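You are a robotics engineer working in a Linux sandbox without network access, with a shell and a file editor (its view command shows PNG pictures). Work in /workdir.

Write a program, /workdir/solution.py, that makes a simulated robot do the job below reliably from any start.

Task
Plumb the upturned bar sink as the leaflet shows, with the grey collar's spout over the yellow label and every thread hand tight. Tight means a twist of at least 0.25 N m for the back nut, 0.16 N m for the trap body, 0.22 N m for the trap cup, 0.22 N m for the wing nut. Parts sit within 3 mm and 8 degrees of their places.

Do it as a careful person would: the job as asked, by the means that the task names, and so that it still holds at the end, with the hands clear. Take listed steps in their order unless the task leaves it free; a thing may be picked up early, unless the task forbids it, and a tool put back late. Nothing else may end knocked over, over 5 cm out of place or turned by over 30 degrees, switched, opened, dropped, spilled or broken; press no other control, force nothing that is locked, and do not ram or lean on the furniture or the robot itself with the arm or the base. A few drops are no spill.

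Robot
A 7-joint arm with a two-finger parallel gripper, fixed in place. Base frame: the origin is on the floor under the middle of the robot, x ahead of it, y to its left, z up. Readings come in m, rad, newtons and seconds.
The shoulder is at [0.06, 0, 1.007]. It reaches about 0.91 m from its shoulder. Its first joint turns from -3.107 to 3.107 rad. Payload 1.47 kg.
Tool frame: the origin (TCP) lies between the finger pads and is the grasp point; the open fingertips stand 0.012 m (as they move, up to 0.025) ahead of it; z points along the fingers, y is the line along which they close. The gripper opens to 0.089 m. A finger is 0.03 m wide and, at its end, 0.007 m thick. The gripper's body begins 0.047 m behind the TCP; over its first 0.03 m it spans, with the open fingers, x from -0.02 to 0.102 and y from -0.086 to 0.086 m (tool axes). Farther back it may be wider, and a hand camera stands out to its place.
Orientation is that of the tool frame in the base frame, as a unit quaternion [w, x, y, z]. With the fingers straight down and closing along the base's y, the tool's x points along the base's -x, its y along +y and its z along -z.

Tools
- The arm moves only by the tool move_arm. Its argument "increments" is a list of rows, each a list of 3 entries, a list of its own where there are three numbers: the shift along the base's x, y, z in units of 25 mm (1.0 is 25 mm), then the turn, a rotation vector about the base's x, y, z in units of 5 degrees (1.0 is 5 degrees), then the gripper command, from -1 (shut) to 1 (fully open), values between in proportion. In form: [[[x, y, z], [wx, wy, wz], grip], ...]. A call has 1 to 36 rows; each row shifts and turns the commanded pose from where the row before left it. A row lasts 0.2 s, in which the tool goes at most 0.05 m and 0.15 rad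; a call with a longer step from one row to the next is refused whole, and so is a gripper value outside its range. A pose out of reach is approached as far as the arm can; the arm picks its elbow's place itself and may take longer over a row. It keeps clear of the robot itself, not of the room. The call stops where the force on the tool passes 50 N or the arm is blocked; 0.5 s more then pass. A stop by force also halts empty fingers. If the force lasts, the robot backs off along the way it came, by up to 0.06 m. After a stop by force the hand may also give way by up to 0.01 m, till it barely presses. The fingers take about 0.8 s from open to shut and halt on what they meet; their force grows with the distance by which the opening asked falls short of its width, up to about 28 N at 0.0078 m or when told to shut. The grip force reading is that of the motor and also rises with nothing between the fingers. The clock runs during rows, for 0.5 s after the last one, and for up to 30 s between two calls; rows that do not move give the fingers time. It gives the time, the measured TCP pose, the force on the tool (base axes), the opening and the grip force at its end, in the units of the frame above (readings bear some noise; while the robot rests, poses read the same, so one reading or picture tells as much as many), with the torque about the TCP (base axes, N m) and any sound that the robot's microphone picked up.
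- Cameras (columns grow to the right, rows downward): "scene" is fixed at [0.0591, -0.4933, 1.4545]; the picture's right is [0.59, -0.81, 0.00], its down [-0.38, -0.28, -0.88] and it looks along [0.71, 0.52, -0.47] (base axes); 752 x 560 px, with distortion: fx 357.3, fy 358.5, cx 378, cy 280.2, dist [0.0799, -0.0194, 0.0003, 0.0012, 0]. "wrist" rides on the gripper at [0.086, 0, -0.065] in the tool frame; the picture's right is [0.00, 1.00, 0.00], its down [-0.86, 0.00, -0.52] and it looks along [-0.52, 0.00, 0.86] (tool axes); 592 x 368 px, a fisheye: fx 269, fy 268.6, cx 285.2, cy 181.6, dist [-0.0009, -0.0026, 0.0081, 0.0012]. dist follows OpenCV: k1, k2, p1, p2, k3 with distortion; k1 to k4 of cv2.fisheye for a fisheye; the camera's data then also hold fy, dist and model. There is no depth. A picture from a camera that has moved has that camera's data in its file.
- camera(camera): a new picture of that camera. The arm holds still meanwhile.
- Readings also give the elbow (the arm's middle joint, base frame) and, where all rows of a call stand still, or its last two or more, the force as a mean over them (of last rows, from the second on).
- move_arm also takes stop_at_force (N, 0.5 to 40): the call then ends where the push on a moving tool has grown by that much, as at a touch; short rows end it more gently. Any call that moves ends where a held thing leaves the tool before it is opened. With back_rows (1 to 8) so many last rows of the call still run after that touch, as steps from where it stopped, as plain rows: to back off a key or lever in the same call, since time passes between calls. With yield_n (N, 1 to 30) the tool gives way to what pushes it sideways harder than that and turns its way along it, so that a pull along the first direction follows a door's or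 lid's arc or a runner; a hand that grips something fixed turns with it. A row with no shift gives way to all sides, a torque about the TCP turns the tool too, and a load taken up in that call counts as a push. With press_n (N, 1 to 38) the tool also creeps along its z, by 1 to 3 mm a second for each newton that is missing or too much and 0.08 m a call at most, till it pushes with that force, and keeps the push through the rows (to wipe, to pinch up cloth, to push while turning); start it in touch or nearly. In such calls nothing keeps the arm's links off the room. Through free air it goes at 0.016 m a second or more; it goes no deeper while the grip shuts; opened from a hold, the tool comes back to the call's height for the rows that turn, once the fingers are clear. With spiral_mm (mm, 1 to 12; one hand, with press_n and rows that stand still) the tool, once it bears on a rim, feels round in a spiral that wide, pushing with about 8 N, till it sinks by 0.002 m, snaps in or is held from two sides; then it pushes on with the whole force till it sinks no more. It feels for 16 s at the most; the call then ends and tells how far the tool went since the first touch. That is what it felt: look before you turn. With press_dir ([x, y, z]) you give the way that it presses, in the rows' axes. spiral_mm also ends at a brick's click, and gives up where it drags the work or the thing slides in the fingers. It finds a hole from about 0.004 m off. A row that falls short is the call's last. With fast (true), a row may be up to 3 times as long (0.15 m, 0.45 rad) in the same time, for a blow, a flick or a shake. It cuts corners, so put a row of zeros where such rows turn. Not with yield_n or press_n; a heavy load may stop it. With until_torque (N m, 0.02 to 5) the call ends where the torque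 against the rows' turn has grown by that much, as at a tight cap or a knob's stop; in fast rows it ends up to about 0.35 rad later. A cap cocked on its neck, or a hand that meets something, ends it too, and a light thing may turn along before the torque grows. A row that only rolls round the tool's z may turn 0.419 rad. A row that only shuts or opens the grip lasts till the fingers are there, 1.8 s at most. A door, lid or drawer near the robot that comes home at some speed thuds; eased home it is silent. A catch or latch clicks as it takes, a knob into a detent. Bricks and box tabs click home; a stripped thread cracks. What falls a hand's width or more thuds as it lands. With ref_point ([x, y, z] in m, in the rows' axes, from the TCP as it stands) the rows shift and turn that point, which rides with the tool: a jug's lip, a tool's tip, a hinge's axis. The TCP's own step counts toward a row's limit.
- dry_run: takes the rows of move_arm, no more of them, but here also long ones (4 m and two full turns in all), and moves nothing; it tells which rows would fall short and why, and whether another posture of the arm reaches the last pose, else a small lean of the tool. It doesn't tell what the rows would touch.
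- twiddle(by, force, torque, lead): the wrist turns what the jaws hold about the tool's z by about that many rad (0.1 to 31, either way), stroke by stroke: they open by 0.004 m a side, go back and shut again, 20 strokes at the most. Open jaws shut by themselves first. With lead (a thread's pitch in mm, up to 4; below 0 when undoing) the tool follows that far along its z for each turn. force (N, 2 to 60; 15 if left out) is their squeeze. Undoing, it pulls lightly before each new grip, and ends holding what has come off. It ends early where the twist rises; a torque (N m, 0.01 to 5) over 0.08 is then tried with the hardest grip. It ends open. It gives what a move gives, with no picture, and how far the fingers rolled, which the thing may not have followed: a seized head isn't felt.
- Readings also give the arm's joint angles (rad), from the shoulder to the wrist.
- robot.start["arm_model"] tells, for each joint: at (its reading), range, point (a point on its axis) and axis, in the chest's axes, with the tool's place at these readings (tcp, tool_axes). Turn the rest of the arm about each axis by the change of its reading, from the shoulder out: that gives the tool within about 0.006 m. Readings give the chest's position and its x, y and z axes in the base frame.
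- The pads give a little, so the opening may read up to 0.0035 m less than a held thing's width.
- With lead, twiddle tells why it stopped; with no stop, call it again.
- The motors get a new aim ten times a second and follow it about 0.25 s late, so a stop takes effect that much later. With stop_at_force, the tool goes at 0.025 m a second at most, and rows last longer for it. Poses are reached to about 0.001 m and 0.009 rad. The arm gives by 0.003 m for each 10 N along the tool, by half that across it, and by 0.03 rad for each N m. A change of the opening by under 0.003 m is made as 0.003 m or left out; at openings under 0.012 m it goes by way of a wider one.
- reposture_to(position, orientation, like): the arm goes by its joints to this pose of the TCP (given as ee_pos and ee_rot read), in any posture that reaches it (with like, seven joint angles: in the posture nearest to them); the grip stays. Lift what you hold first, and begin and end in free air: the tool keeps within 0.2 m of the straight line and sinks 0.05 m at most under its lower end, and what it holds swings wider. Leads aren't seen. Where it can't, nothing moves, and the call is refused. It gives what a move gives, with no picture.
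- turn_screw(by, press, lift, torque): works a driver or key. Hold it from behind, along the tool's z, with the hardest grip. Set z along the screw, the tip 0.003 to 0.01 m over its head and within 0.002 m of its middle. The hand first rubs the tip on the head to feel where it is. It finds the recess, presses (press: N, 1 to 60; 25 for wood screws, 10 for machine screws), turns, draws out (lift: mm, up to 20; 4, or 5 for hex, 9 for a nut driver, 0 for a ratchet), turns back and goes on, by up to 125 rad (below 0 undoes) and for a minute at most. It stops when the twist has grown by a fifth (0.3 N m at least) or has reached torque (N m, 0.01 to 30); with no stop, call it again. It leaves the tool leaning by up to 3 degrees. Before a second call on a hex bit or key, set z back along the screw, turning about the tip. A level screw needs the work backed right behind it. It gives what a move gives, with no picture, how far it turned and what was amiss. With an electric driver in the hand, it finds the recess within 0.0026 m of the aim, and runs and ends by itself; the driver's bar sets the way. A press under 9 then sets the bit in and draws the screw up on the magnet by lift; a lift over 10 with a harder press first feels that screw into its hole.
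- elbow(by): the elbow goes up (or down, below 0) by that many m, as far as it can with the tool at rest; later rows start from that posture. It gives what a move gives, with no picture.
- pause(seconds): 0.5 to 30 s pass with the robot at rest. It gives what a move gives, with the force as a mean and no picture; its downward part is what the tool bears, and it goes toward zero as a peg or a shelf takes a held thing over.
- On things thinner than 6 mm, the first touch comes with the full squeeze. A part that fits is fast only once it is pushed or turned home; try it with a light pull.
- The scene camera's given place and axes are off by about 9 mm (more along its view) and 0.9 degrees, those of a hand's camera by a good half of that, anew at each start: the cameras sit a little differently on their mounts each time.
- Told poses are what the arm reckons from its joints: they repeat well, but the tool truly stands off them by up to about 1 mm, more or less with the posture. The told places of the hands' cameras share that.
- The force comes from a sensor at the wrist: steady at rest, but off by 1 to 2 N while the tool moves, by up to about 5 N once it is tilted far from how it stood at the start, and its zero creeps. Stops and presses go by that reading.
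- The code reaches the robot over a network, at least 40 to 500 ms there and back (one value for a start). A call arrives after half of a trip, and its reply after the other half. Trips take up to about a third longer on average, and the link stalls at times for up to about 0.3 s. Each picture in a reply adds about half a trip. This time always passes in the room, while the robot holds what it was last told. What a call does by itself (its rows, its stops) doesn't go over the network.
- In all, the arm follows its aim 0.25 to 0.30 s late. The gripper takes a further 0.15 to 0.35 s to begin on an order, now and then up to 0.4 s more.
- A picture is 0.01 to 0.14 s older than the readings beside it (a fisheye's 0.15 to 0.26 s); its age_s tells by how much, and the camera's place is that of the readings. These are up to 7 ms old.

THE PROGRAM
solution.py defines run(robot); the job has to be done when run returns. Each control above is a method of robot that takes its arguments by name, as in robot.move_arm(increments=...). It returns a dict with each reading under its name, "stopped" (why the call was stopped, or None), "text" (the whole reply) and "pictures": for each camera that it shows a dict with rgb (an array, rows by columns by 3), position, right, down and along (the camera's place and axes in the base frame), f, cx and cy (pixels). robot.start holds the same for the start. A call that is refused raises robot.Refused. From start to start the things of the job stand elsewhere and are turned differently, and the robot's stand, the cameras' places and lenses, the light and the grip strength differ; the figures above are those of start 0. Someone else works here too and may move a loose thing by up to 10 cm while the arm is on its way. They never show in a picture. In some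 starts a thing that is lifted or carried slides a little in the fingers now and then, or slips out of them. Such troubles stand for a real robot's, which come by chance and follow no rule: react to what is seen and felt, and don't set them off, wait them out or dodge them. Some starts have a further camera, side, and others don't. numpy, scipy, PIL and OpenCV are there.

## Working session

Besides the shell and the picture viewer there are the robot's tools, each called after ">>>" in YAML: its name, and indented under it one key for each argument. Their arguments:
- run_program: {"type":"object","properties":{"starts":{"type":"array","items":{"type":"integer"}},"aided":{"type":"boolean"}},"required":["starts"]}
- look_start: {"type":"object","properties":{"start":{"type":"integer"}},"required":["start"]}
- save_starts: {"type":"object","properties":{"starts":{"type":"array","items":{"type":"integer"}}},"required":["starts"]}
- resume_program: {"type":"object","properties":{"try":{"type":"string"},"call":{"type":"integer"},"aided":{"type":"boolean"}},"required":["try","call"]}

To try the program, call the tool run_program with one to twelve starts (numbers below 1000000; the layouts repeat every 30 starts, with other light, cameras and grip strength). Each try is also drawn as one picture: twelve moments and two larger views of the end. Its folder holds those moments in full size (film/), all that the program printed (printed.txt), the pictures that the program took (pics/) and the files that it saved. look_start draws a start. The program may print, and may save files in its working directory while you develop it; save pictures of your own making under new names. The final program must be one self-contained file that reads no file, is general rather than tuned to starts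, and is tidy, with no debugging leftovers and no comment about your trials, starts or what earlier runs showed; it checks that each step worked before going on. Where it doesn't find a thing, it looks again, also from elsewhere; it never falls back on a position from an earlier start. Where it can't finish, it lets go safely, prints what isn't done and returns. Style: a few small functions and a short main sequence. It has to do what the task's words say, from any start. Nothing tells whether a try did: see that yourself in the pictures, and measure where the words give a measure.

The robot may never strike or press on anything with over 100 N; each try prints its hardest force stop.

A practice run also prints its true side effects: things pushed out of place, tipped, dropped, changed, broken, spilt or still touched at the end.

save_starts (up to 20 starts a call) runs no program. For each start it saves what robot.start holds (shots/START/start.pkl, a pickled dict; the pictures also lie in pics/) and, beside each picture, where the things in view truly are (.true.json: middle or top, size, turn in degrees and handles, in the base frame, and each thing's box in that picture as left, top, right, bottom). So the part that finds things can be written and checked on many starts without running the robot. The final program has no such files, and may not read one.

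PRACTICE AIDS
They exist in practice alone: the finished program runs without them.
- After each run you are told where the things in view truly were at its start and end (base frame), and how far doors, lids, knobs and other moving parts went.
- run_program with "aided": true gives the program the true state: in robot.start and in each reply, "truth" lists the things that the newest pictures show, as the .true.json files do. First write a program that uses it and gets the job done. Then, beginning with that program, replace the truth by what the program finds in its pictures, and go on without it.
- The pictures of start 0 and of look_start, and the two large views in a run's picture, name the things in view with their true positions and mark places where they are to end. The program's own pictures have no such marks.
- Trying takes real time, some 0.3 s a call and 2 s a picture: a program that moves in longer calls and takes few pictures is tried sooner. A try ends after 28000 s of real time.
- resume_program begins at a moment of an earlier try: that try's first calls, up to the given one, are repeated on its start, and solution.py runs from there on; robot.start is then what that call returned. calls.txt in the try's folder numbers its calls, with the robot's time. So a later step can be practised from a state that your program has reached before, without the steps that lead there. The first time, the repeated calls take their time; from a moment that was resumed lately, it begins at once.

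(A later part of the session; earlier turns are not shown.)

>>> run_program:
  starts: [307,308,309,310,311,312,313,314,315,316,317,318]
  aided: true

```text
start 307: the program ran to its end; ended at 1367 s after 789 calls; force stops 0; side effects: none; picture: runs/051_start307/film.png
truly, at the start (base frame, m): bar sink middle [0.546, 0.181, 0.818], turned -2.0 degrees; black gasket middle [0.395, 0.435, 0.758], turned -92.0 degrees; overflow collar middle [0.615, 0.513, 0.749], turned -114.0 degrees; black gasket middle [0.393, 0.359, 0.758], turned -92.0 degrees; dip tube middle [0.502, -0.014, 0.777], turned -2.0 degrees; red seal middle [0.471, 0.433, 0.758], turned -92.0 degrees; blue washer middle [0.469, 0.357, 0.758], turned -92.0 degrees; clamp disc middle [0.345, 0.07, 0.744], turned 172.0 degrees; back nut middle [0.489, 0.544, 0.746], turned 178.0 degrees; trap body middle [0.493, -0.112, 0.765], turned 169.0 degrees; trap cup middle [0.585, -0.245, 0.768], turned 27.0 degrees; wing nut middle [0.697, -0.092, 0.75], turned -59.0 degrees; seal rest middle [0.432, 0.396, 0.748], turned -92.0 degrees
truly, at the end (base frame, m): bar sink middle [0.546, 0.18, 0.818], turned -2.0 degrees; black gasket middle [0.512, 0.181, 0.865], turned 170.0 degrees; overflow collar middle [0.497, 0.181, 0.854], turned -1.0 degrees; black gasket middle [0.512, 0.181, 0.842], turned 177.0 degrees; red seal middle [0.513, 0.18, 0.942], turned 153.0 degrees; clamp disc middle [0.656, 0.176, 0.752], turned -179.0 degrees; back nut middle [0.511, 0.181, 0.874], turned 75.0 degrees; trap body middle [0.51, 0.197, 0.919], turned 4.0 degrees; trap cup middle [0.511, 0.181, 0.973], turned 131.0 degrees; seal rest middle [0.432, 0.396, 0.748], turned -92.0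 degrees
red seal: it slipped out of the fingers
All parts are fitted.

start 308: the program ran to its end; ended at 1391 s after 754 calls; force stops 0; side effects: none; picture: runs/051_start308/film.png
truly, at the start (base frame, m): bar sink middle [0.454, 0.063, 0.818], turned -167.0 degrees; black gasket middle [0.376, 0.346, 0.758], turned -73.0 degrees; overflow collar middle [0.632, 0.299, 0.749], turned 40.0 degrees; black gasket middle [0.399, 0.273, 0.758], turned -73.0 degrees; dip tube middle [0.696, -0.173, 0.777], turned -43.0 degrees; red seal middle [0.449, 0.369, 0.758], turned -73.0 degrees; blue washer middle [0.471, 0.296, 0.758], turned -73.0 degrees; clamp disc middle [0.679, 0.008, 0.744], turned -151.0 degrees; back nut middle [0.715, 0.448, 0.746], turned -3.0 degrees; trap body middle [0.458, -0.172, 0.765], turned -108.0 degrees; trap cup middle [0.574, -0.154, 0.768], turned 168.0 degrees; wing nut middle [0.535, -0.288, 0.75], turned 146.0 degrees; seal rest middle [0.424, 0.321, 0.748], turned -73.0 degrees
truly, at the end (base frame, m): bar sink middle [0.453, 0.064, 0.818], turned -168.0 degrees; black gasket middle [0.488, 0.071, 0.842], turned 175.0 degrees; overflow collar middle [0.501, 0.074, 0.854], turned -169.0 degrees; black gasket middle [0.488, 0.071, 0.865], turned -175.0 degrees; dip tube middle [0.488, 0.072, 0.944], turned 67.0 degrees; red seal middle [0.488, 0.072, 0.942], turned 144.0 degrees; blue washer middle [0.346, 0.041, 0.746], turned 24.0 degrees; clamp disc middle [0.346, 0.041, 0.752], turned 53.0 degrees; back nut middle [0.487, 0.072, 0.874], turned -163.0 degrees; trap body middle [0.492, 0.057, 0.919], turned -162.0 degrees; trap cup middle [0.487, 0.072, 0.973], turned -72.0 degrees; wing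 nut middle [0.346, 0.041, 0.767], turned -153.0 degrees
All parts are fitted.

start 309: the program ran to its end; ended at 1417 s after 758 calls; force stops 0; side effects: none; picture: runs/051_start309/film.png
truly, at the start (base frame, m): bar sink middle [0.489, 0.124, 0.818], turned 1.0 degrees; black gasket middle [0.427, 0.387, 0.758], turned -90.0 degrees; overflow collar middle [0.69, 0.356, 0.749], turned 37.0 degrees; black gasket middle [0.427, 0.311, 0.758], turned -90.0 degrees; dip tube middle [0.654, -0.179, 0.777], turned -134.0 degrees; red seal middle [0.503, 0.387, 0.758], turned -90.0 degrees; blue washer middle [0.503, 0.311, 0.758], turned -90.0 degrees; clamp disc middle [0.499, -0.304, 0.744], turned -172.0 degrees; back nut middle [0.389, 0.504, 0.746], turned -68.0 degrees; trap body middle [0.467, -0.108, 0.765], turned -56.0 degrees; trap cup middle [0.608, -0.064, 0.768], turned -152.0 degrees; wing nut middle [0.385, -0.252, 0.75], turned -75.0 degrees; seal rest middle [0.465, 0.349, 0.748], turned -90.0 degrees
truly, at the end (base frame, m): bar sink middle [0.49, 0.124, 0.818], turned 1.0 degrees; black gasket middle [0.456, 0.123, 0.842], turned 140.0 degrees; overflow collar middle [0.441, 0.123, 0.854], turned 0.0 degrees; black gasket middle [0.456, 0.123, 0.865], turned 139.0 degrees; dip tube middle [0.455, 0.123, 0.944], turned -1.0 degrees; red seal middle [0.455, 0.123, 0.942], turned 134.0 degrees; clamp disc middle [0.6, 0.127, 0.752], turned -136.0 degrees; back nut middle [0.455, 0.123, 0.874], turned 177.0 degrees; trap body middle [0.454, 0.139, 0.919], turned 6.0 degrees; trap cup middle [0.455, 0.123, 0.973], turned -50.0 degrees; wing nut middle [0.6, 0.126, 0.767], turned 9.0 degrees; seal rest middle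 [0.465, 0.349, 0.748], turned -90.0 degrees
All parts are fitted.

start 310: the program ran to its end; ended at 1298 s after 785 calls; force stops 0; side effects: none; picture: runs/051_start310/film.png
truly, at the start (base frame, m): bar sink middle [0.498, 0.193, 0.818], turned 179.0 degrees; black gasket middle [0.379, 0.477, 0.758], turned -96.0 degrees; overflow collar middle [0.583, 0.412, 0.749], turned -154.0 degrees; black gasket middle [0.371, 0.401, 0.758], turned -96.0 degrees; dip tube middle [0.611, -0.004, 0.777], turned 110.0 degrees; red seal middle [0.454, 0.469, 0.758], turned -96.0 degrees; blue washer middle [0.447, 0.393, 0.758], turned -96.0 degrees; clamp disc middle [0.585, -0.087, 0.744], turned 107.0 degrees; back nut middle [0.651, 0.513, 0.746], turned -156.0 degrees; trap body middle [0.32, -0.007, 0.765], turned -24.0 degrees; trap cup middle [0.351, -0.127, 0.768], turned 167.0 degrees; wing nut middle [0.637, -0.177, 0.75], turned -49.0 degrees
truly, at the end (base frame, m): bar sink middle [0.502, 0.194, 0.818], turned 179.0 degrees; black gasket middle [0.537, 0.194, 0.865], turned 56.0 degrees; overflow collar middle [0.551, 0.193, 0.854], turned 178.0 degrees; black gasket middle [0.537, 0.194, 0.842], turned 162.0 degrees; dip tube middle [0.537, 0.193, 0.944], turned -131.0 degrees; red seal middle [0.538, 0.194, 0.942], turned 125.0 degrees; blue washer middle [0.392, 0.196, 0.746], turned -3.0 degrees; clamp disc middle [0.393, 0.195, 0.752], turned -101.0 degrees; back nut middle [0.537, 0.193, 0.874], turned 53.0 degrees; trap body middle [0.537, 0.178, 0.919], turned 180.0 degrees; trap cup middle [0.537, 0.193, 0.973], turned -124.0 degrees; wing nut middle [0.392, 0.196, 0.767], turned 26.0 degrees; waste leaflet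 middle [0.839, 0.082, 0.873], turned -109.0 degrees
upper black gasket: a move was stopped (the held thing left the tool; the commanded pose is now the measured one)
All parts are fitted.

start 311: the program ran to its end; ended at 1224 s after 725 calls; force stops 0; side effects: none; picture: runs/051_start311/film.png
truly, at the start (base frame, m): bar sink middle [0.532, 0.154, 0.818], turned -87.0 degrees; black gasket middle [0.485, 0.478, 0.758], turned -85.0 degrees; overflow collar middle [0.736, 0.042, 0.749], turned -61.0 degrees; black gasket middle [0.491, 0.402, 0.758], turned -85.0 degrees; dip tube middle [0.676, -0.066, 0.777], turned 176.0 degrees; red seal middle [0.561, 0.484, 0.758], turned -85.0 degrees; blue washer middle [0.567, 0.408, 0.758], turned -85.0 degrees; clamp disc middle [0.597, -0.052, 0.744], turned 131.0 degrees; back nut middle [0.728, 0.357, 0.746], turned 176.0 degrees; trap body middle [0.404, -0.079, 0.765], turned -95.0 degrees; trap cup middle [0.391, -0.204, 0.768], turned -100.0 degrees; wing nut middle [0.463, -0.267, 0.75], turned -107.0 degrees
truly, at the end (base frame, m): bar sink middle [0.531, 0.154, 0.818], turned -87.0 degrees; black gasket middle [0.53, 0.19, 0.865], turned 142.0 degrees; overflow collar middle [0.529, 0.203, 0.854], turned -88.0 degrees; black gasket middle [0.529, 0.189, 0.842], turned 146.0 degrees; dip tube middle [0.529, 0.189, 0.944], turned -60.0 degrees; red seal middle [0.53, 0.19, 0.942], turned 140.0 degrees; blue washer middle [0.536, 0.045, 0.746], turned 91.0 degrees; clamp disc middle [0.537, 0.044, 0.752], turned 25.0 degrees; back nut middle [0.529, 0.189, 0.874], turned 162.0 degrees; trap body middle [0.545, 0.192, 0.919], turned -82.0 degrees; trap cup middle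 [0.529, 0.189, 0.973], turned -23.0 degrees; wing nut middle [0.537, 0.045, 0.767], turned -67.0 degrees
All parts are fitted.

start 312: the program ran to its end; ended at 1507 s after 793 calls; force stops 0; side effects: none; picture: runs/051_start312/film.png
truly, at the start (base frame, m): bar sink middle [0.477, 0.195, 0.818], turned -90.0 degrees; black gasket middle [0.476, 0.499, 0.758], turned -86.0 degrees; overflow collar middle [0.662, 0.351, 0.749], turned -65.0 degrees; black gasket middle [0.482, 0.423, 0.758], turned -86.0 degrees; dip tube middle [0.62, 0.003, 0.777], turned 39.0 degrees; red seal middle [0.552, 0.505, 0.758], turned -86.0 degrees; blue washer middle [0.558, 0.429, 0.758], turned -86.0 degrees; clamp disc middle [0.65, 0.128, 0.744], turned -113.0 degrees; back nut middle [0.686, 0.226, 0.746], turned 24.0 degrees; trap body middle [0.521, -0.037, 0.765], turned -71.0 degrees; trap cup middle [0.465, -0.142, 0.768], turned 85.0 degrees; wing nut middle [0.536, -0.119, 0.75], turned 147.0 degrees
truly, at the end (base frame, m): bar sink middle [0.476, 0.196, 0.818], turned -91.0 degrees; black gasket middle [0.477, 0.232, 0.865], turned 146.0 degrees; overflow collar middle [0.477, 0.246, 0.854], turned -93.0 degrees; black gasket middle [0.476, 0.232, 0.842], turned 148.0 degrees; red seal middle [0.477, 0.231, 0.942], turned 145.0 degrees; clamp disc middle [0.476, 0.086, 0.752], turned 144.0 degrees; back nut middle [0.477, 0.231, 0.874], turned -174.0 degrees; trap body middle [0.492, 0.231, 0.919], turned -88.0 degrees; trap cup middle [0.477, 0.231, 0.973], turned 151.0 degrees; wing nut middle [0.475, 0.086, 0.767], turned 101.0 degrees; seal rest middle [0.517, 0.464, 0.748], turned -86.0 degrees
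trap cup: the fingers did not close on it
All parts are fitted.

start 313: the program ran to its end; ended at 1723 s after 910 calls; force stops 0; side effects: none; picture: runs/051_start313/film.png
truly, at the start (base frame, m): bar sink middle [0.495, 0.162, 0.818], turned -7.0 degrees; black gasket middle [0.516, 0.444, 0.758], turned -102.0 degrees; overflow collar middle [0.721, 0.333, 0.749], turned 113.0 degrees; black gasket middle [0.5, 0.369, 0.758], turned -102.0 degrees; dip tube middle [0.519, -0.238, 0.777], turned -22.0 degrees; red seal middle [0.59, 0.428, 0.758], turned -102.0 degrees; blue washer middle [0.574, 0.354, 0.758], turned -102.0 degrees; clamp disc middle [0.705, -0.193, 0.744], turned 42.0 degrees; back nut middle [0.503, 0.574, 0.746], turned 108.0 degrees; trap body middle [0.552, -0.14, 0.765], turned 14.0 degrees; trap cup middle [0.721, -0.026, 0.768], turned -16.0 degrees; wing nut middle [0.373, -0.08, 0.75], turned 27.0 degrees
truly, at the end (base frame, m): bar sink middle [0.494, 0.163, 0.818], turned -8.0 degrees; black gasket middle [0.46, 0.167, 0.865], turned 130.0 degrees; overflow collar middle [0.446, 0.17, 0.854], turned -9.0 degrees; black gasket middle [0.46, 0.168, 0.842], turned 138.0 degrees; red seal middle [0.46, 0.168, 0.942], turned 135.0 degrees; clamp disc middle [0.604, 0.148, 0.752], turned 35.0 degrees; back nut middle [0.46, 0.167, 0.874], turned -56.0 degrees; trap body middle [0.46, 0.183, 0.919], turned -3.0 degrees; trap cup middle [0.46, 0.167, 0.973], turned 99.0 degrees; wing nut middle [0.603, 0.148, 0.767], turned 23.0 degrees; seal rest middle [0.545, 0.399, 0.748], turned -102.0 degrees
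clamp disc: the fingers did not close on it
overflow collar: a move was stopped (the held thing left the tool; the commanded pose is now the measured one)
All parts are fitted.

start 314: the program ran to its end; ended at 1752 s after 923 calls; force stops 0; side effects: none; picture: runs/051_start314/film.png
truly, at the start (base frame, m): bar sink middle [0.46, 0.238, 0.818], turned -86.0 degrees; black gasket middle [0.388, 0.559, 0.758], turned -87.0 degrees; overflow collar middle [0.709, 0.523, 0.749], turned -28.0 degrees; black gasket middle [0.391, 0.484, 0.758], turned -87.0 degrees; dip tube middle [0.541, -0.162, 0.777], turned -19.0 degrees; red seal middle [0.464, 0.563, 0.758], turned -87.0 degrees; blue washer middle [0.467, 0.487, 0.758], turned -87.0 degrees; clamp disc middle [0.465, -0.041, 0.744], turned 72.0 degrees; back nut middle [0.581, 0.498, 0.746], turned -122.0 degrees; trap body middle [0.631, -0.062, 0.765], turned 104.0 degrees; trap cup middle [0.343, -0.014, 0.768], turned 170.0 degrees; wing nut middle [0.646, 0.188, 0.75], turned 145.0 degrees
truly, at the end (base frame, m): bar sink middle [0.459, 0.238, 0.818], turned -86.0 degrees; black gasket middle [0.457, 0.272, 0.865], turned 151.0 degrees; overflow collar middle [0.457, 0.286, 0.854], turned -89.0 degrees; black gasket middle [0.457, 0.273, 0.842], turned 149.0 degrees; red seal middle [0.457, 0.273, 0.942], turned 140.0 degrees; clamp disc middle [0.467, 0.128, 0.752], turned -9.0 degrees; back nut middle [0.457, 0.273, 0.874], turned -95.0 degrees; trap body middle [0.472, 0.275, 0.919], turned -81.0 degrees; trap cup middle [0.457, 0.273, 0.973], turned -137.0 degrees; wing nut middle [0.467, 0.128, 0.767], turned -58.0 degrees
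wing nut: a move was stopped (the held thing left the tool; the commanded pose is now the measured one)
overflow collar: a move was stopped (the held thing left the tool; the commanded pose is now the measured one)
overflow collar: the hand did not get through (stopped in row 1: the held thing left the tool; the commanded pose is now the measured one)
overflow collar: a move was stopped (the held thing left the tool; the commanded pose is now the measured one)
All parts are fitted.

start 315: the program ran to its end; ended at 1331 s after 800 calls; force stops 0; side effects: none; picture: runs/051_start315/film.png
truly, at the start (base frame, m): bar sink middle [0.513, 0.096, 0.818], turned -93.0 degrees; black gasket middle [0.506, 0.398, 0.758], turned -91.0 degrees; overflow collar middle [0.751, 0.256, 0.749], turned -171.0 degrees; black gasket middle [0.505, 0.322, 0.758], turned -91.0 degrees; dip tube middle [0.684, 0.032, 0.777], turned -122.0 degrees; red seal middle [0.582, 0.396, 0.758], turned -91.0 degrees; blue washer middle [0.581, 0.32, 0.758], turned -91.0 degrees; clamp disc middle [0.73, 0.165, 0.744], turned -34.0 degrees; back nut middle [0.732, 0.426, 0.746], turned 62.0 degrees; trap body middle [0.558, -0.365, 0.765], turned -19.0 degrees; trap cup middle [0.66, -0.163, 0.768], turned 65.0 degrees; wing nut middle [0.715, -0.048, 0.75], turned -75.0 degrees; seal rest middle [0.543, 0.359, 0.748], turned -91.0 degrees
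truly, at the end (base frame, m): bar sink middle [0.513, 0.097, 0.818], turned -93.0 degrees; black gasket middle [0.515, 0.132, 0.842], turned 138.0 degrees; overflow collar middle [0.515, 0.145, 0.854], turned -95.0 degrees; black gasket middle [0.515, 0.132, 0.865], turned 141.0 degrees; red seal middle [0.515, 0.131, 0.942], turned 134.0 degrees; clamp disc middle [0.509, -0.013, 0.752], turned -138.0 degrees; back nut middle [0.515, 0.132, 0.874], turned -89.0 degrees; trap body middle [0.53, 0.132, 0.919], turned -90.0 degrees; trap cup middle [0.515, 0.132, 0.973], turned -175.0 degrees; wing nut middle [0.508, -0.013, 0.767], turned -78.0 degrees; seal rest middle [0.544, 0.359, 0.748], turned -91.0 degrees
All parts are fitted.

start 316: the program ran to its end; ended at 931 s after 458 calls; force stops 0; side effects: none; picture: runs/051_start316/film.png
truly, at the start (base frame, m): bar sink middle [0.492, 0.126, 0.818], turned -78.0 degrees; black gasket middle [0.498, 0.465, 0.758], turned -103.0 degrees; overflow collar middle [0.709, 0.185, 0.749], turned -65.0 degrees; black gasket middle [0.481, 0.391, 0.758], turned -103.0 degrees; dip tube middle [0.75, 0.078, 0.777], turned 85.0 degrees; red seal middle [0.572, 0.448, 0.758], turned -103.0 degrees; blue washer middle [0.555, 0.373, 0.758], turned -103.0 degrees; clamp disc middle [0.545, -0.182, 0.744], turned -126.0 degrees; back nut middle [0.728, 0.445, 0.746], turned -134.0 degrees; trap body middle [0.438, -0.261, 0.765], turned 166.0 degrees; trap cup middle [0.659, -0.209, 0.768], turned 89.0 degrees; wing nut middle [0.682, -0.031, 0.75], turned 129.0 degrees; seal rest middle [0.526, 0.419, 0.748], turned -103.0 degrees
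truly, at the end (base frame, m): bar sink middle [0.492, 0.126, 0.818], turned -78.0 degrees; black gasket middle [0.498, 0.465, 0.758], turned -103.0 degrees; overflow collar middle [0.709, 0.185, 0.749], turned -65.0 degrees; black gasket middle [0.481, 0.391, 0.758], turned -103.0 degrees; dip tube middle [0.75, 0.078, 0.777], turned 85.0 degrees; red seal middle [0.572, 0.448, 0.758], turned -103.0 degrees; blue washer middle [0.515, 0.018, 0.746], turned 104.0 degrees; clamp disc middle [0.516, 0.062, 0.766], turned -164.0 degrees; back nut middle [0.728, 0.445, 0.746], turned -134.0 degrees; trap body middle [0.438, -0.261, 0.765], turned 166.0 degrees; trap cup middle [0.659, -0.209, 0.768], turned 89.0 degrees; wing nut middle [0.682, -0.031, 0.75], turned 129.0 degrees; waste leaflet middle [0.908, 0.145, 0.873], turned -86.0 degrees
clamp disc: a move was stopped (the held thing left the tool; the commanded pose is now the measured one)
clamp disc: the hand finds no room to take it
clamp disc: the hand finds no room to take it
clamp disc: it is not on its post
clamp disc: it is not on its post
clamp disc: it is not on its post
clamp disc: it is not on its post
clamp disc: it is not on its post
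Not done: clamp disc, wing nut, lower black gasket, overflow collar, upper black gasket, back nut, trap body, red seal, dip tube, trap cup

start 317: the program ran to its end; ended at 1741 s after 812 calls; force stops 0; side effects: none; picture: runs/051_start317/film.png
truly, at the start (base frame, m): bar sink middle [0.52, 0.091, 0.818], turned -180.0 degrees; black gasket middle [0.338, 0.356, 0.758], turned -87.0 degrees; overflow collar middle [0.407, 0.509, 0.749], turned -159.0 degrees; black gasket middle [0.342, 0.28, 0.758], turned -87.0 degrees; dip tube middle [0.544, -0.208, 0.777], turned 106.0 degrees; red seal middle [0.414, 0.36, 0.758], turned -87.0 degrees; blue washer middle [0.418, 0.284, 0.758], turned -87.0 degrees; clamp disc middle [0.354, -0.148, 0.744], turned 142.0 degrees; back nut middle [0.618, 0.477, 0.746], turned -169.0 degrees; trap body middle [0.699, -0.186, 0.765], turned -106.0 degrees; trap cup middle [0.499, -0.1, 0.768], turned -21.0 degrees; wing nut middle [0.421, -0.149, 0.75], turned 157.0 degrees; seal rest middle [0.378, 0.32, 0.748], turned -87.0 degrees
truly, at the end (base frame, m): bar sink middle [0.52, 0.091, 0.818], turned -180.0 degrees; black gasket middle [0.555, 0.091, 0.842], turned 165.0 degrees; overflow collar middle [0.569, 0.092, 0.854], turned -180.0 degrees; black gasket middle [0.555, 0.092, 0.865], turned 167.0 degrees; dip tube middle [0.544, -0.208, 0.777], turned 106.0 degrees; red seal middle [0.539, 0.147, 0.842], turned 76.0 degrees; blue washer middle [0.409, 0.091, 0.746], turned -3.0 degrees; clamp disc middle [0.41, 0.091, 0.752], turned -12.0 degrees; back nut middle [0.555, 0.092, 0.874], turned 37.0 degrees; trap body middle [0.558, 0.076, 0.92], turned -168.0 degrees; trap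 cup middle [0.499, -0.1, 0.768], turned -21.0 degrees; wing nut middle [0.41, 0.091, 0.767], turned -168.0 degrees; seal rest middle [0.378, 0.32, 0.748], turned -87.0 degrees; waste leaflet middle [0.858, 0.174, 0.873], turned -108.0 degrees
red seal: a move was stopped (the held thing left the tool; the commanded pose is now the measured one)
red seal: it slipped out of the fingers
red seal: it is not on its post
red seal: the hand finds no room to take it
red seal: the hand finds no room to take it
red seal: it is not on its post
red seal: the fingers met something on the way down
red seal: the hand finds no room to take it
Not done: red seal, dip tube, trap cup

start 318: the program ran to its end; ended at 1449 s after 812 calls; force stops 0; side effects: none; picture: runs/051_start318/film.png
truly, at the start (base frame, m): bar sink middle [0.561, 0.159, 0.818], turned -90.0 degrees; black gasket middle [0.5, 0.438, 0.758], turned -90.0 degrees; overflow collar middle [0.664, 0.488, 0.749], turned -102.0 degrees; black gasket middle [0.5, 0.362, 0.758], turned -90.0 degrees; dip tube middle [0.813, -0.215, 0.777], turned 74.0 degrees; red seal middle [0.576, 0.438, 0.758], turned -90.0 degrees; blue washer middle [0.576, 0.362, 0.758], turned -90.0 degrees; clamp disc middle [0.752, 0.096, 0.744], turned -160.0 degrees; back nut middle [0.812, 0.415, 0.746], turned -77.0 degrees; trap body middle [0.589, -0.072, 0.765], turned -125.0 degrees; trap cup middle [0.678, -0.276, 0.768], turned 18.0 degrees; wing nut middle [0.763, -0.125, 0.75], turned -83.0 degrees
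truly, at the end (base frame, m): bar sink middle [0.561, 0.16, 0.818], turned -90.0 degrees; black gasket middle [0.562, 0.195, 0.842], turned 141.0 degrees; overflow collar middle [0.561, 0.209, 0.854], turned -90.0 degrees; black gasket middle [0.562, 0.195, 0.865], turned 144.0 degrees; dip tube middle [0.561, 0.195, 0.944], turned 151.0 degrees; red seal middle [0.561, 0.195, 0.942], turned 138.0 degrees; clamp disc middle [0.561, 0.049, 0.752], turned 148.0 degrees; back nut middle [0.561, 0.195, 0.874], turned 105.0 degrees; trap body middle [0.577, 0.196, 0.919], turned -86.0 degrees; trap cup middle [0.561, 0.195, 0.973], turned 123.0 degrees; wing nut middle [0.561, 0.05, 0.767], turned -82.0 degrees; seal rest middle [0.538, 0.401, 0.748], turned -90.0 degrees
All parts are fitted.
```

```bash
cd /workdir; grep -n "@@\|##" runs/051_start316/log.txt | cut -c1-220 | sed -n 12,200p | grep -v "survey \(lower\|upper\|red\|back\|over\|trap\|wing\|dip\)" | head -70
```

```text
58:## locate blue washer score=0.84 share=0.65 slant=0.0 form=0 all=[[0.84, 0.65]] at [0.5546 0.3739 0.756 ] yaw 0.0 ERR [-0.4  0.9  0. ] 103.0 tilt 0
68:## took blue washer  at [0.5542 0.374  0.756 ] yaw 74.5 ERR [ 0.2 -0.   0. ] 177.5 tilt 0
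69:## way sink low=[0.81, 0.89, 0.9, 0.94, 0.94, 0.92, 0.89] j=[0.63, 0.73, 0.02, 1.55, -0.02, 0.86, -0.64] at [0.5144 0.0183 0.8407] yaw -78.6 ERR [  29.7 -142.   100.7] -0.6 tilt 0
77:## way sink j=[0.26, -0.08, -0.26, -0.05, 0.02, 0.13, -0.02] at [0.5144 0.0183 0.8407] yaw -78.6 ERR [  29.7 -142.   100.7] -0.6 tilt 0
80:## track sink share=0.6 at [0.4853 0.1608 0.74  ] yaw -78.5 ERR [0.5 0.5 0. ] -0.5 tilt 0
81:## hold blue washer  at [0.5145 0.0188 0.8191] yaw -78.5 ERR [ 0.5 -0.2  0.1] 177.5 tilt 0
82:## plan blue washer share=0.59 shift=[-0.26, 0.39, 0.0] at [0.5141 0.019  0.8191] yaw -78.5 ERR [ 0.1 -0.   0.1] 177.5 tilt 0
87:## way sink low=[] j=[0.27, 0.31, -0.22, 2.31, 0.13, 0.53, 1.32] at [0.5144 0.0185 0.946 ] yaw -78.5 ERR [  29.7 -141.8  206. ] -0.5 tilt 0
92:## track sink share=0.61 at [0.4853 0.1607 0.74  ] yaw -78.4 ERR [0.5 0.4 0. ] -0.4 tilt 0
95:## track sink share=0.61 at [0.4855 0.1607 0.74  ] yaw -78.5 ERR [0.8 0.4 0. ] -0.5 tilt 0
99:## push blue washer over=0.33
102:## fitted blue washer  bar sink [0.492, 0.126, 0.818] -78.0 0 | blue washer [0.515, 0.018, 0.746] 104.0 0 t=137.0 n=78
115:## locate clamp disc score=0.72 share=0.64 slant=0.0 form=0 all=[[0.72, 0.64]] at [ 0.5456 -0.1822  0.74  ] yaw 0.0 ERR [ 0.6 -0.2  0.5] 126.0 tilt 0
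124:## took clamp disc  at [ 0.5456 -0.1821  0.74  ] yaw -20.5 ERR [ 0.6 -0.1 -0.5] 105.5 tilt 0
125:## way sink low=[0.82, 0.79, 0.79, 0.83, 0.89] j=[-0.35, 0.47, -0.01, 2.05, 0.01, 0.63, -0.0] at [0.5145 0.0186 0.8449] yaw -78.5 ERR [  29.7 -141.6  104.9] -0.5 tilt 0
131:@@ clamp disc: a move was stopped (the held thing left the tool; the commanded pose is now the measured one)
171:## survey clamp disc score=0.29 form=0 at [ 0.435 -0.308  0.74 ] yaw 0.0 ERR [ -81.  -370.   -20.5] 164.0 tilt 90
175:## locate clamp disc score=0.29 share=0.29 slant=0.0 form=0 all=[[0.29, 0.29]] at [ 0.4485 -0.2815  0.74  ] yaw 0.0 ERR [ -67.5 -343.5  -20.5] 164.0 tilt 90
176:## survey clamp disc score=0.19 form=0 at [0.512  0.0558 0.744 ] yaw 0.0 ERR [ -4.   -6.2 -16.5] 164.0 tilt 90
181:## locate clamp disc score=0.19 share=0.39 slant=0.0 form=0 all=[[0.19, 0.39]] at [0.5152 0.0636 0.744 ] yaw 0.0 ERR [ -0.8   1.6 -16.5] 164.0 tilt 90
182:@@ clamp disc: the hand finds no room to take it
222:## survey clamp disc score=0.22 form=0 at [ 0.387 -0.248  0.74 ] yaw 0.0 ERR [-129.  -310.   -21.5] 164.0 tilt 90
226:## locate clamp disc score=0.3 share=0.18 slant=0.0 form=0 all=[[0.3, 0.18]] at [ 0.4111 -0.2628  0.74  ] yaw 0.0 ERR [-104.9 -324.8  -21.5] 164.0 tilt 90
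227:## survey clamp disc score=0.21 form=0 at [ 0.333 -0.128  0.74 ] yaw 0.0 ERR [-183.  -190.   -21.5] 164.0 tilt 90
232:## locate clamp disc score=0.32 share=0.24 slant=0.0 form=0 all=[[0.32, 0.24]] at [ 0.316  -0.1483  0.74  ] yaw 0.0 ERR [-200.  -210.3  -21.5] 164.0 tilt 90
233:## survey clamp disc score=0.2 form=0 at [ 0.333 -0.02   0.74 ] yaw 0.0 ERR [-183.   -82.   -21.5] 164.0 tilt 90
238:## locate clamp disc score=0.23 share=0.24 slant=0.0 form=0 all=[[0.23, 0.24]] at [ 0.3255 -0.0409  0.74  ] yaw 0.0 ERR [-190.5 -102.9  -21.5] 164.0 tilt 90
239:## survey clamp disc score=0.19 form=0 at [0.5118 0.0559 0.744 ] yaw 0.0 ERR [ -4.2  -6.1 -17.5] 164.0 tilt 90
244:## locate clamp disc score=0.2 share=0.35 slant=0.0 form=0 all=[[0.2, 0.35]] at [0.5153 0.0634 0.744 ] yaw 0.0 ERR [ -0.7   1.4 -17.5] 164.0 tilt 90
245:@@ clamp disc: the hand finds no room to take it
285:## survey clamp disc score=0.26 form=0 at [0.333 0.016 0.74 ] yaw 0.0 ERR [-183.   -46.   -21.5] 164.0 tilt 90
289:## locate clamp disc score=0.22 share=0.29 slant=0.0 form=0 all=[[0.22, 0.29]] at [ 0.3217 -0.0058  0.74  ] yaw 0.0 ERR [-194.3  -67.8  -21.5] 164.0 tilt 90
290:## survey clamp disc score=0.2 form=0 at [0.5117 0.0559 0.744 ] yaw 0.0 ERR [ -4.3  -6.1 -17.5] 164.0 tilt 90
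295:## locate clamp disc score=0.21 share=0.3 slant=0.0 form=0 all=[[0.21, 0.3]] at [0.5152 0.0637 0.744 ] yaw 0.0 ERR [ -0.8   1.7 -17.5] 164.0 tilt 90
296:## survey clamp disc score=0.2 form=0 at [0.762 0.097 0.74 ] yaw 0.0 ERR [246.   35.  -21.5] 164.0 tilt 90
304:## locate clamp disc score=0.32 share=0.04 slant=0.0 form=0 all=[[0.32, 0.04]] at [0.7566 0.0778 0.74  ] yaw 0.0 ERR [240.6  15.8 -21.5] 164.0 tilt 90
305:## survey clamp disc score=0.17 form=0 at [ 0.333 -0.077  0.74 ] yaw 0.0 ERR [-183.  -139.   -21.5] 164.0 tilt 90
313:## locate clamp disc score=0.27 share=0.2 slant=0.0 form=0 all=[[0.27, 0.2]] at [ 0.3156 -0.0988  0.74  ] yaw 0.0 ERR [-200.4 -160.8  -21.5] 164.0 tilt 90
314:## way sink low=[] j=[-0.27, -0.36, -0.01, 2.88, -0.0, 0.61, 0.0] at [0.5141 0.0189 0.946 ] yaw -78.3 ERR [  29.4 -141.3  206. ] -0.3 tilt 0
319:## track sink share=0.6 at [0.4858 0.1608 0.74  ] yaw -78.7 ERR [1.1 0.5 0. ] -0.7 tilt 0
322:## track sink share=0.44 at [0.486  0.1609 0.74  ] yaw -78.4 ERR [1.3 0.7 0. ] -0.4 tilt 0
330:## push clamp disc over=-8.47
332:@@ clamp disc: it is not on its post
372:## survey clamp disc score=0.17 form=0 at [ 0.435 -0.308  0.74 ] yaw 0.0 ERR [ -81.  -370.   -21.5] 164.0 tilt 90
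376:## locate clamp disc score=0.3 share=0.26 slant=0.0 form=0 all=[[0.3, 0.26]] at [ 0.4464 -0.2799  0.74  ] yaw 0.0 ERR [ -69.6 -341.9  -21.5] 164.0 tilt 90
377:## rake clamp disc  at [ 0.435 -0.308  0.74 ] yaw 0.0 ERR [ -81.  -370.   -21.5] 164.0 tilt 90
384:## way sink low=[] j=[-1.0, 0.6, 0.02, 1.83, 0.68, 1.12, -2.4] at [0.5139 0.0188 0.946 ] yaw -78.4 ERR [  29.2 -141.4  206. ] -0.4 tilt 0
390:## track sink share=0.52 at [0.4848 0.1608 0.74  ] yaw -78.1 ERR [0.1 0.6 0. ] -0.1 tilt 0
393:## track sink share=0.53 at [0.4853 0.1607 0.74  ] yaw -78.5 ERR [0.6 0.5 0. ] -0.5 tilt 0
401:## push clamp disc over=-8.96
403:@@ clamp disc: it is not on its post
443:## survey clamp disc score=0.18 form=0 at [ 0.531 -0.497  0.74 ] yaw 0.0 ERR [  15.  -559.   -21.5] 164.0 tilt 90
450:## locate clamp disc score=0.06 share=0.18 slant=0.0 form=0 all=[[0.06, 0.18]] at [ 0.5578 -0.5132  0.74  ] yaw 0.0 ERR [  41.8 -575.2  -21.5] 164.0 tilt 90
451:## survey clamp disc score=0.17 form=0 at [0.765 0.049 0.74 ] yaw 0.0 ERR [249.  -13.  -21.5] 164.0 tilt 90
462:## locate clamp disc score=0.16 share=0.13 slant=0.0 form=0 all=[[0.16, 0.13]] at [0.7545 0.0639 0.74  ] yaw 0.0 ERR [238.5   1.9 -21.5] 164.0 tilt 90
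463:## survey clamp disc score=0.15 form=0 at [0.882 0.364 0.74 ] yaw 0.0 ERR [366.  302.  -21.5] 164.0 tilt 90
464:## way sink low=[] j=[0.07, 1.07, 0.0, 0.83, -0.0, 1.24, 1.0] at [0.514  0.0189 0.946 ] yaw -78.4 ERR [  29.3 -141.3  206. ] -0.4 tilt 0
472:## track sink share=0.62 at [0.4854 0.1607 0.74  ] yaw -78.4 ERR [0.7 0.5 0. ] -0.4 tilt 0
475:## track sink share=0.56 at [0.4857 0.1608 0.74  ] yaw -78.5 ERR [1.  0.6 0. ] -0.5 tilt 0
483:## push clamp disc over=-8.76
485:@@ clamp disc: it is not on its post
525:## survey clamp disc score=0.16 form=0 at [0.39  0.259 0.74 ] yaw 0.0 ERR [-126.   197.   -21.5] 164.0 tilt 90
529:## locate clamp disc score=0.06 share=0.28 slant=43.85 form=0 all=[[0.06, 0.28]] at [0.4188 0.2622 0.7879] yaw -2.1 ERR [-97.2 200.2  26.4] 161.9 tilt 90
530:## survey clamp disc score=0.14 form=0 at [0.603 0.16  0.74 ] yaw 0.0 ERR [ 87.   98.  -21.5] 164.0 tilt 90
531:## way sink low=[] j=[0.94, 0.39, -0.0, 2.03, -0.53, 1.25, 2.58] at [0.5141 0.0189 0.946 ] yaw -78.4 ERR [  29.4 -141.4  206. ] -0.4 tilt 0
536:## track sink share=0.66 at [0.4853 0.1609 0.74  ] yaw -78.5 ERR [0.6 0.6 0. ] -0.5 tilt 0
539:## track sink share=0.54 at [0.4857 0.1609 0.74  ] yaw -78.5 ERR [1.  0.7 0. ] -0.5 tilt 0
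547:## push clamp disc over=-8.66
549:@@ clamp disc: it is not on its post
589:## survey clamp disc score=0.17 form=0 at [ 0.51  -0.023  0.74 ] yaw 0.0 ERR [ -6.  -85.  -21.5] 164.0 tilt 90
```

```bash
cd /workdir; awk '/fitted trap body/{f=1} f' runs/051_start317/log.txt | grep -n "@@\|##\|STOP" | cut -c1-220 | grep -v "survey \(lower\|upper\|back\|over\|trap\|wing\|dip\)" | head -70; cat dev/slips.py
```

```text
1:## fitted trap body  bar sink [0.52, 0.092, 0.818] -180.0 0 | trap body [0.558, 0.076, 0.92] -168.0 0 t=1269.4 n=581
6:## locate red seal score=0.46 share=0.64 slant=0.0 form=0 all=[[0.46, 0.64]] at [0.4136 0.3597 0.756 ] yaw 0.0 ERR [-0.4 -0.3  0. ] 87.0 tilt 0
9:588 1293.7 pick_up>pick_up>feel mov [0.397, 0.376, 0.7809] y0.80 t0 j0.11 F[0.1, 0.2, 0.7] T0.03 o0.0208 g0.0 STOP stopped in row 7: the force on the tool changed by as much as was asked; the commanded pose now lies on
13:## took red seal  at [0.4135 0.3597 0.756 ] yaw 45.6 ERR [ 0.5 -0.3 -0. ] 133.6 tilt 0
14:## way sink low=[0.8, 0.85, 0.96, 1.0, 1.03] j=[0.7, 0.4, 0.15, 2.1, -0.11, 0.64, 0.13] at [0.5476 0.1465 1.0273] yaw -57.9 ERR [ -7.4  54.5 287.3] 122.1 tilt 0
19:596 1306.2 line_up>sight_post>bring rep [0.5448, 0.1521, 1.0247] y-0.98 t0 j1.29 F[0.4, 0.5, -0.6] T0.04 o0.0 g22.6 STOP the held thing left the tool; the commanded pose is now the measured one
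20:@@ red seal: a move was stopped (the held thing left the tool; the commanded pose is now the measured one)
45:## survey red seal score=0.49 form=0 at [0.5424 0.1492 0.84  ] yaw 0.0 ERR [1.4 1.2 0. ] -80.0 tilt 180
49:## locate red seal score=0.33 share=0.58 slant=0.0 form=0 all=[[0.33, 0.58]] at [0.5407 0.1486 0.84  ] yaw 0.0 ERR [-0.3  0.6  0. ] -80.0 tilt 180
54:## locate red seal score=0.38 share=0.57 slant=0.0 form=0 all=[[0.38, 0.57]] at [0.5408 0.1485 0.84  ] yaw 0.0 ERR [-0.2  0.5  0. ] -80.0 tilt 180
56:627 1372.0 pick_up>pick_up>feel mov [0.5371, 0.1744, 0.8676] y-0.30 t48 j2.20 F[-2.0, -0.2, 0.3] T0.15 o0.0208 g0.0 STOP stopped in row 7: the force on the tool changed by as much as was asked; the commanded pose now 
60:## took red seal  at [0.541  0.1494 0.84  ] yaw -17.2 ERR [2.  2.4 0. ] -95.2 tilt 180
61:## way sink low=[1.01, 1.01, 0.94, 0.85] j=[0.43, 0.1, 0.05, 2.39, -1.62, 0.55, 2.21] at [0.5707 0.3559 0.814 ] yaw -27.7 ERR [ 15.7 264.9  74. ] 152.3 tilt 0
62:631 1377.9 set_aside>bring mov [0.5373, 0.1739, 0.9454] y-0.31 t48 j1.88 F[-1.5, -0.3, 0.2] T0.13 o0.0 g22.7 STOP stopped in row 4: the held thing left the tool; the commanded pose is now the measured one
66:## way sink j=[0.01, -0.07, -0.0, 0.01, 0.05, 0.03, -0.08] at [0.5707 0.3559 0.814 ] yaw -27.7 ERR [ 15.7 264.9  74. ] 152.3 tilt 0
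68:636 1390.3 set_aside>feel mov [0.5705, 0.3563, 0.7671] y-0.48 t48 j2.24 F[-2.2, -0.3, 0.6] T0.17 o0.0 g22.4 STOP stopped in row 18: the force on the tool changed by as much as was asked; the commanded pose now lies on
69:@@ red seal: it slipped out of the fingers
95:## survey red seal score=0.36 form=0 at [0.5394 0.1462 0.84  ] yaw 0.0 ERR [ 0.4 -0.8  0. ] -76.0 tilt 180
96:## survey red seal score=0.22 form=0 at [0.5394 0.1462 0.84  ] yaw 0.0 ERR [ 0.4 -0.8  0. ] -76.0 tilt 180
97:## rake red seal  at [0.5394 0.1462 0.84  ] yaw 0.0 ERR [ 0.4 -0.8  0. ] -76.0 tilt 180
98:## way sink low=[] j=[-0.6, 0.12, -0.02, 1.91, 0.0, 0.58, 0.0] at [0.5052 0.083  1.026 ] yaw 10.5 ERR [-49.8  -8.  286. ] -169.5 tilt 0
102:## track sink share=0.72 at [0.5539 0.0916 0.74  ] yaw -179.5 ERR [-1.1  0.6  0. ] 0.5 tilt 0
106:## push red seal over=-3.94
108:@@ red seal: it is not on its post
133:## survey red seal score=0.19 form=0 at [0.5393 0.1492 0.84  ] yaw 0.0 ERR [0.3 2.2 0. ] -76.0 tilt 180
137:## locate red seal score=0.38 share=0.62 slant=0.0 form=0 all=[[0.38, 0.62]] at [0.5385 0.1472 0.84  ] yaw 0.0 ERR [-0.5  0.2  0. ] -76.0 tilt 180
138:@@ red seal: the hand finds no room to take it
163:## survey red seal score=0.18 form=0 at [0.5395 0.1491 0.84  ] yaw 0.0 ERR [0.5 2.1 0. ] -76.0 tilt 180
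167:## locate red seal score=0.35 share=0.58 slant=0.0 form=0 all=[[0.35, 0.58]] at [0.5386 0.1474 0.84  ] yaw 0.0 ERR [-0.4  0.4  0. ] -76.0 tilt 180
168:@@ red seal: the hand finds no room to take it
193:## survey red seal score=0.14 form=0 at [0.5395 0.1463 0.84  ] yaw 0.0 ERR [ 0.5 -0.7  0. ] -76.0 tilt 180
194:## rake red seal  at [0.5395 0.1463 0.84  ] yaw 0.0 ERR [ 0.5 -0.7  0. ] -76.0 tilt 180
195:## way sink low=[] j=[-0.61, 0.12, -0.01, 1.91, 0.01, 0.58, -0.0] at [0.5053 0.0831 1.026 ] yaw 10.6 ERR [-49.7  -7.9 286. ] -169.4 tilt 0
199:## track sink share=0.65 at [0.5541 0.0914 0.74  ] yaw -179.3 ERR [-0.9  0.4  0. ] 0.7 tilt 0
207:## push red seal over=-3.74
209:@@ red seal: it is not on its post
234:## survey red seal score=0.11 form=0 at [0.5394 0.1492 0.84  ] yaw 0.0 ERR [0.4 2.2 0. ] -76.0 tilt 180
238:## locate red seal score=0.36 share=0.74 slant=4.31 form=0 all=[[0.36, 0.74]] at [0.5392 0.1469 0.8366] yaw 0.5 ERR [ 0.2 -0.1 -3.4] -75.5 tilt 180
245:## locate red seal score=0.38 share=0.6 slant=0.0 form=0 all=[[0.38, 0.6]] at [0.5389 0.1467 0.8366] yaw 0.0 ERR [-0.1 -0.3 -3.4] -76.0 tilt 180
248:783 1684.6 pick_up>pick_up>feel mov [0.5288, 0.1709, 0.8679] y-2.31 t48 j2.79 F[-0.2, 0.8, 1.6] T0.04 o0.0212 g0.1 STOP stopped in row 7: the force on the tool changed by as much as was asked; the commanded pose now 
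249:@@ red seal: the fingers met something on the way down
277:## survey red seal score=0.11 form=0 at [0.5394 0.1491 0.84  ] yaw 0.0 ERR [0.4 2.1 0. ] -76.0 tilt 180
281:## locate red seal score=0.37 share=0.62 slant=0.0 form=0 all=[[0.37, 0.62]] at [0.539  0.1471 0.84  ] yaw 0.0 ERR [-0.   0.1  0. ] -76.0 tilt 180
282:@@ red seal: the hand finds no room to take it
284:@@ Not done: red seal, dip tube, trap cup
import glob,re,sys
for f in sorted(glob.glob('/workdir/runs/04[2-9]*/log.txt')+glob.glob('/workdir/runs/0[5-9]*/log.txt')):
    L=open(f).read().split('\n')
    for i,l in enumerate(L):
        if l.startswith('@@') and ('left the tool' in l or 'slipped' in l or 'askew' in l):
            j=max(k for k in range(i) if L[k].startswith('## way') and 'low=' in L[k]) if any('low=' in x for x in L[:i]) else i-3
            calls=[x for x in L[j:i] if x[:1].isdigit() and 'camera' not in x]
            k=next((k for k,x in enumerate(calls) if 'left the tool' in x or ' g0.' in x),len(calls)-1)
            c=calls[k]; pos=re.search(r'\[(.*?)\]',c).group(1)
            name=l[3:].split(':')[0]
            nxt=next((x for x in L[i:] if x.startswith('## survey '+name)),'')
            sink=[x for x in L[:i] if x.startswith('## track') or x.startswith('## calib')][-1]
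            print(f.split('/')[3],name,'|',c.split()[2][:18],k,'of',len(eval(re.search(r'low=(\[.*?\])',L[j]).group(1))) if 'low=' in L[j] else '?',pos,'| tail',re.search(r'at \[(.*?)\]',sink).group(1)[:14],'|',nxt[nxt.find('score'):][:95])
```

```bash
cd /workdir; python3 dev/slips.py | grep -v "^04[5-9]\|^050"; sed -n 124,133p runs/051_start316/log.txt | cut -c1-200; grep -n "camera" runs/051_start316/log.txt | sed -n 30,42p; cat dev/show.py
```

```text
042_start228 clamp disc | line_up>sight_post 1 of 3 0.7481, 0.0967, 0.8278 | tail 0.5606 0.1957  | score=0.78 form=0 at [0.753 0.097 0.74 ] yaw 0.0 ERR [2.  1.  0.5] 162.0 tilt 0
042_start228 back nut | set_aside>bring>tr 2 of 0 0.805, 0.4132, 0.9779 | tail 0.5601 0.195   | score=0.52 form=0 at [0.81  0.418 0.74 ] yaw 0.0 ERR [-0.  3.  0.] 75.0 tilt 0
042_start228 back nut | set_aside>bring>tr 10 of 0 0.7182, -0.1266, 0.9574 | tail 0.5601 0.195   | score=0.58 form=0 at [ 0.726 -0.071  0.74 ] yaw 0.0 ERR [0. 2. 0.] -10.0 tilt 180
042_start228 red seal | line_up>sight_post 1 of 4 0.5365, 0.3509, 0.9997 | tail 0.5599 0.1951  | score=0.45 form=0 at [0.552 0.367 0.756] yaw 0.0 ERR [-2.  2.  2.] 104.0 tilt 17
042_start228 red seal | line_up>sight_post 1 of 4 0.5463, 0.264, 1.0084 | tail 0.5599 0.1951  | score=0.0 form=0 at [ 0.819 -0.467  0.74 ] yaw 0.0 ERR [ 3499. -1199.   713.] -170.0 tilt 90
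042_start237 overflow collar | set_aside>bring>tr 5 of 0 0.7851, 0.4154, 0.9886 | tail 0.5365 0.2364  | score=0.32 form=0 at [0.828 0.385 0.74 ] yaw -148.0 ERR [ 3.4 -0.8  0. ] -2.0 tilt 0
043_start240 overflow collar | line_up>sight_post 1 of 5 0.6715, 0.2761, 0.8359 | tail 0.6653 0.0733  | score=0.47 form=0 at [0.66  0.304 0.74 ] yaw -44.9 ERR [ 1.6 -0.2  0. ] -3.9 tilt 0
043_start242 overflow collar | line_up>sight_post 9 of 9 0.4973, 0.005, 0.9664 | tail 0.4991 0.0552  | score=0.87 form=0 at [ 0.66  -0.149  0.74 ] yaw 103.1 ERR [0.3 1.7 0. ] 2.1 tilt 0
043_start243 upper black gasket | line_up>sight_post 2 of 5 0.4516, 0.3474, 0.8845 | tail 0.5264 0.1825  | score=0.53 form=0 at [0.405 0.298 0.74 ] yaw 0.0 ERR [-0.  -2.  -2.5] -66.0 tilt 5
043_start244 blue washer | line_up>sight_post 4 of 6 0.5124, 0.0332, 0.8641 | tail 0.5078 0.2344  | score=0.76 form=0 at [0.516 0.037 0.74 ] yaw 0.0 ERR [-1. -1. -2.] -153.0 tilt 6
043_start244 lower black gasket | line_up>sight_post 0 of 4 0.3901, 0.441, 0.8448 | tail 0.5078 0.2382  | score=0.59 form=0 at [0.408 0.427 0.756] yaw 0.0 ERR [ 0.  -0.   0.5] 78.0 tilt 0
043_start244 trap body | line_up>sight_post 2 of 6 0.4928, -0.0106, 0.8702 | tail 0.5079 0.2377  | score=0.67 form=2 at [ 0.504 -0.098  0.768] yaw -130.8 ERR [-24.2  22.8   3. ] 1.2 tilt 90
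043_start245 red seal | line_up>sight_post 4 of 6 0.4253, 0.226, 1.0044 | tail 0.4822 0.155   | score=0.48 form=0 at [0.507 0.307 0.74 ] yaw 0.0 ERR [ 0. -1.  0.] 120.0 tilt 180
043_start245 red seal | line_up>sight_post 0 of 4 0.493, 0.3271, 0.8376 | tail 0.4823 0.1553  | score=0.52 form=0 at [0.51  0.316 0.74 ] yaw 0.0 ERR [-1.  0.  0.] 115.0 tilt 180
044_start303 red seal | line_up>sight_post 0 of 5 0.5142, 0.4182, 0.8147 | tail 0.5264 0.1787  | score=0.66 form=0 at [0.507 0.439 0.756] yaw 0.0
044_start305 lower black gasket | line_up>sight_post 0 of 5 0.3587, 0.4067, 0.8096 | tail 0.4819 0.1541  | score=0.53 form=0 at [0.378 0.394 0.756] yaw 0.0
044_start306 red seal | line_up>sight_post 4 of 6 0.5752, 0.1256, 1.0036 | tail 0.6166 0.0388  | score=0.29 form=0 at [0.6187 0.104  0.84  ] yaw 0.0
051_start307 red seal | line_up>sight_post 0 of 6 0.4541, 0.4486, 0.829 | tail 0.5113 0.1813  | score=0.68 form=0 at [0.48  0.436 0.756] yaw 0.0 ERR [-1. -1.  0.] 70.0 tilt 0
051_start310 upper black gasket | line_up>sight_post 2 of 5 0.4385, 0.3722, 0.8817 | tail 0.5328 0.1921  | score=0.51 form=0 at [0.45  0.325 0.74 ] yaw 0.0 ERR [ 1.  -1.  -2.5] 169.0 tilt 5
051_start313 overflow collar | set_aside>bring 0 of 4 0.713, 0.3443, 0.7876 | tail 0.4592 0.1679  | score=0.44 form=0 at [0.717 0.346 0.74 ] yaw -62.1 ERR [0.4 0.5 0. ] 0.9 tilt 0
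051_start314 wing nut | line_up>sight_post 1 of 7 0.6247, 0.18, 0.8627 | tail 0.4574 0.2725  | score=0.53 form=0 at [0.633 0.181 0.74 ] yaw 120.3 ERR [ 1. -2.  0.] -3.7 tilt 0
051_start314 overflow collar | set_aside>bring 1 of 9 0.7085, 0.4867, 0.7944 | tail 0.457  0.2719  | score=0.46 form=0 at [0.723 0.487 0.74 ] yaw 160.4 ERR [ 2.8 -1.4  0. ] -0.6 tilt 0
051_start314 overflow collar | set_aside>bring 1 of 9 0.7085, 0.4867, 0.7944 | tail 0.457  0.2719  | score=0.46 form=0 at [0.723 0.487 0.74 ] yaw 160.4 ERR [ 2.8 -1.4  0. ] -0.6 tilt 0
051_start314 overflow collar | set_aside>bring 1 of 4 0.698, 0.4242, 0.7922 | tail 0.457  0.2719  | score=0.5 form=0 at [0.717 0.43  0.74 ] yaw 143.2 ERR [1.1 0.8 0. ] 2.2 tilt 0
051_start316 clamp disc | line_up>sight_post 4 of 5 0.5136, 0.0187, 0.8877 | tail 0.4855 0.1607  | score=0.29 form=0 at [ 0.435 -0.308  0.74 ] yaw 0.0 ERR [ -81.  -370.   -20.5] 164.0 tilt 90
051_start317 red seal | line_up>sight_post 4 of 5 0.5448, 0.1521, 1.0247 | tail 0.554  0.0917  | score=0.49 form=0 at [0.5424 0.1492 0.84  ] yaw 0.0 ERR [1.4 1.2 0. ] -80.0 tilt 180
051_start317 red seal | set_aside>bring 0 of 4 0.5373, 0.1739, 0.9454 | tail 0.554  0.0917  | score=0.36 form=0 at [0.5394 0.1462 0.84  ] yaw 0.0 ERR [ 0.4 -0.8  0. ] -76.0 tilt 180
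## took clamp disc  at [ 0.5456 -0.1821  0.74  ] yaw -20.5 ERR [ 0.6 -0.1 -0.5] 105.5 tilt 0
## way sink low=[0.82, 0.79, 0.79, 0.83, 0.89] j=[-0.35, 0.47, -0.01, 2.05, 0.01, 0.63, -0.0] at [0.5145 0.0186 0.8449] yaw -78.5 ERR [  29.7 -141.6  104.9] -0.5 tilt 0
99 174.2 line_up>sight_post>bring mov [0.5444, -0.1819, 0.8236] y-0.36 t0 j-0.01 F[0.4, 0.3, -0.1] T-0.01 o0.0424 g25.7 
100 175.7 line_up>sight_post>bring rep [0.5376, -0.1324, 0.7878] y-0.61 t0 j0.33 F[0.8, 0.1, -0.5] T0.01 o0.0424 g26.4 
101 177.1 line_up>sight_post>bring rep [0.5301, -0.0816, 0.7918] y-0.86 t0 j0.67 F[-0.1, 0.4, -0.6] T0.0 o0.0424 g25.7 
102 178.6 line_up>sight_post>bring rep [0.5224, -0.0312, 0.8327] y-1.12 t0 j1.03 F[0.3, 0.3, -0.5] T-0.01 o0.0424 g25.4 
103 180.4 line_up>sight_post>bring rep [0.5136, 0.0187, 0.8877] y-1.37 t0 j1.40 F[0.2, -0.1, -0.2] T0.0 o0.0328 g0.0 STOP the held thing left the tool; the commanded pose is now the measured one
@@ clamp disc: a move was stopped (the held thing left the tool; the commanded pose is now the measured one)
104 182.1 survey>travel mov [0.5133, 0.0182, 1.0398] y-1.37 t0 j1.41 F[0.3, -0.3, -0.9] T0.0 o0.0328 g0.0 
105 184.7 survey>travel rep [0.486, -0.1459, 1.0396] y-0.33 t0 j0.01 F[0.3, 0.0, -0.1] T0.0 o0.0328 g0.0 
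150:122 survey camera
153:125 survey camera
165:128 survey camera
167:130 survey camera
169:132 survey camera
174:136 seek>hover camera
180:140 seek>hover camera
186:144 survey camera
189:147 survey camera
192:150 survey camera
195:153 survey camera
198:156 survey camera
201:159 survey camera
# show.py RUN size n1 n2 ... : wrist pictures by call number (centre crop if size<368)
from off import *
M={m['n']:m for m in meta(sys.argv[1])}; ims=[]; k=float(sys.argv[2])
for n in sys.argv[3:]:
    m=M[int(n)]; im=Image.open(m['file']).convert('RGB')
    if k>1: w=592/k/2;h=368/k/2; im=im.crop((296-w,190-h,296+w,190+h)).resize((592,368),Image.BICUBIC)
    ImageDraw.Draw(im).text((3,3),n+' '+m['who'],fill='yellow'); ims.append(im)
save(ims,min(len(ims),3 if len(ims)!=4 else 2))
```

```bash
cd /workdir/dev; python3 show.py 051_start316 1 128 130 132 140; cp /tmp/a.png /tmp/b.png; grep -n "camera" ../runs/051_start317/log.txt | awk -F: '{print $2}' | awk '$1>600' | grep hover
```

```text
621 seek>hover camera
625 pick_up>pick_up>hover camera
691 seek>hover camera
716 seek>hover camera
774 seek>hover camera
780 pick_up>pick_up>hover camera
811 seek>hover camera
```

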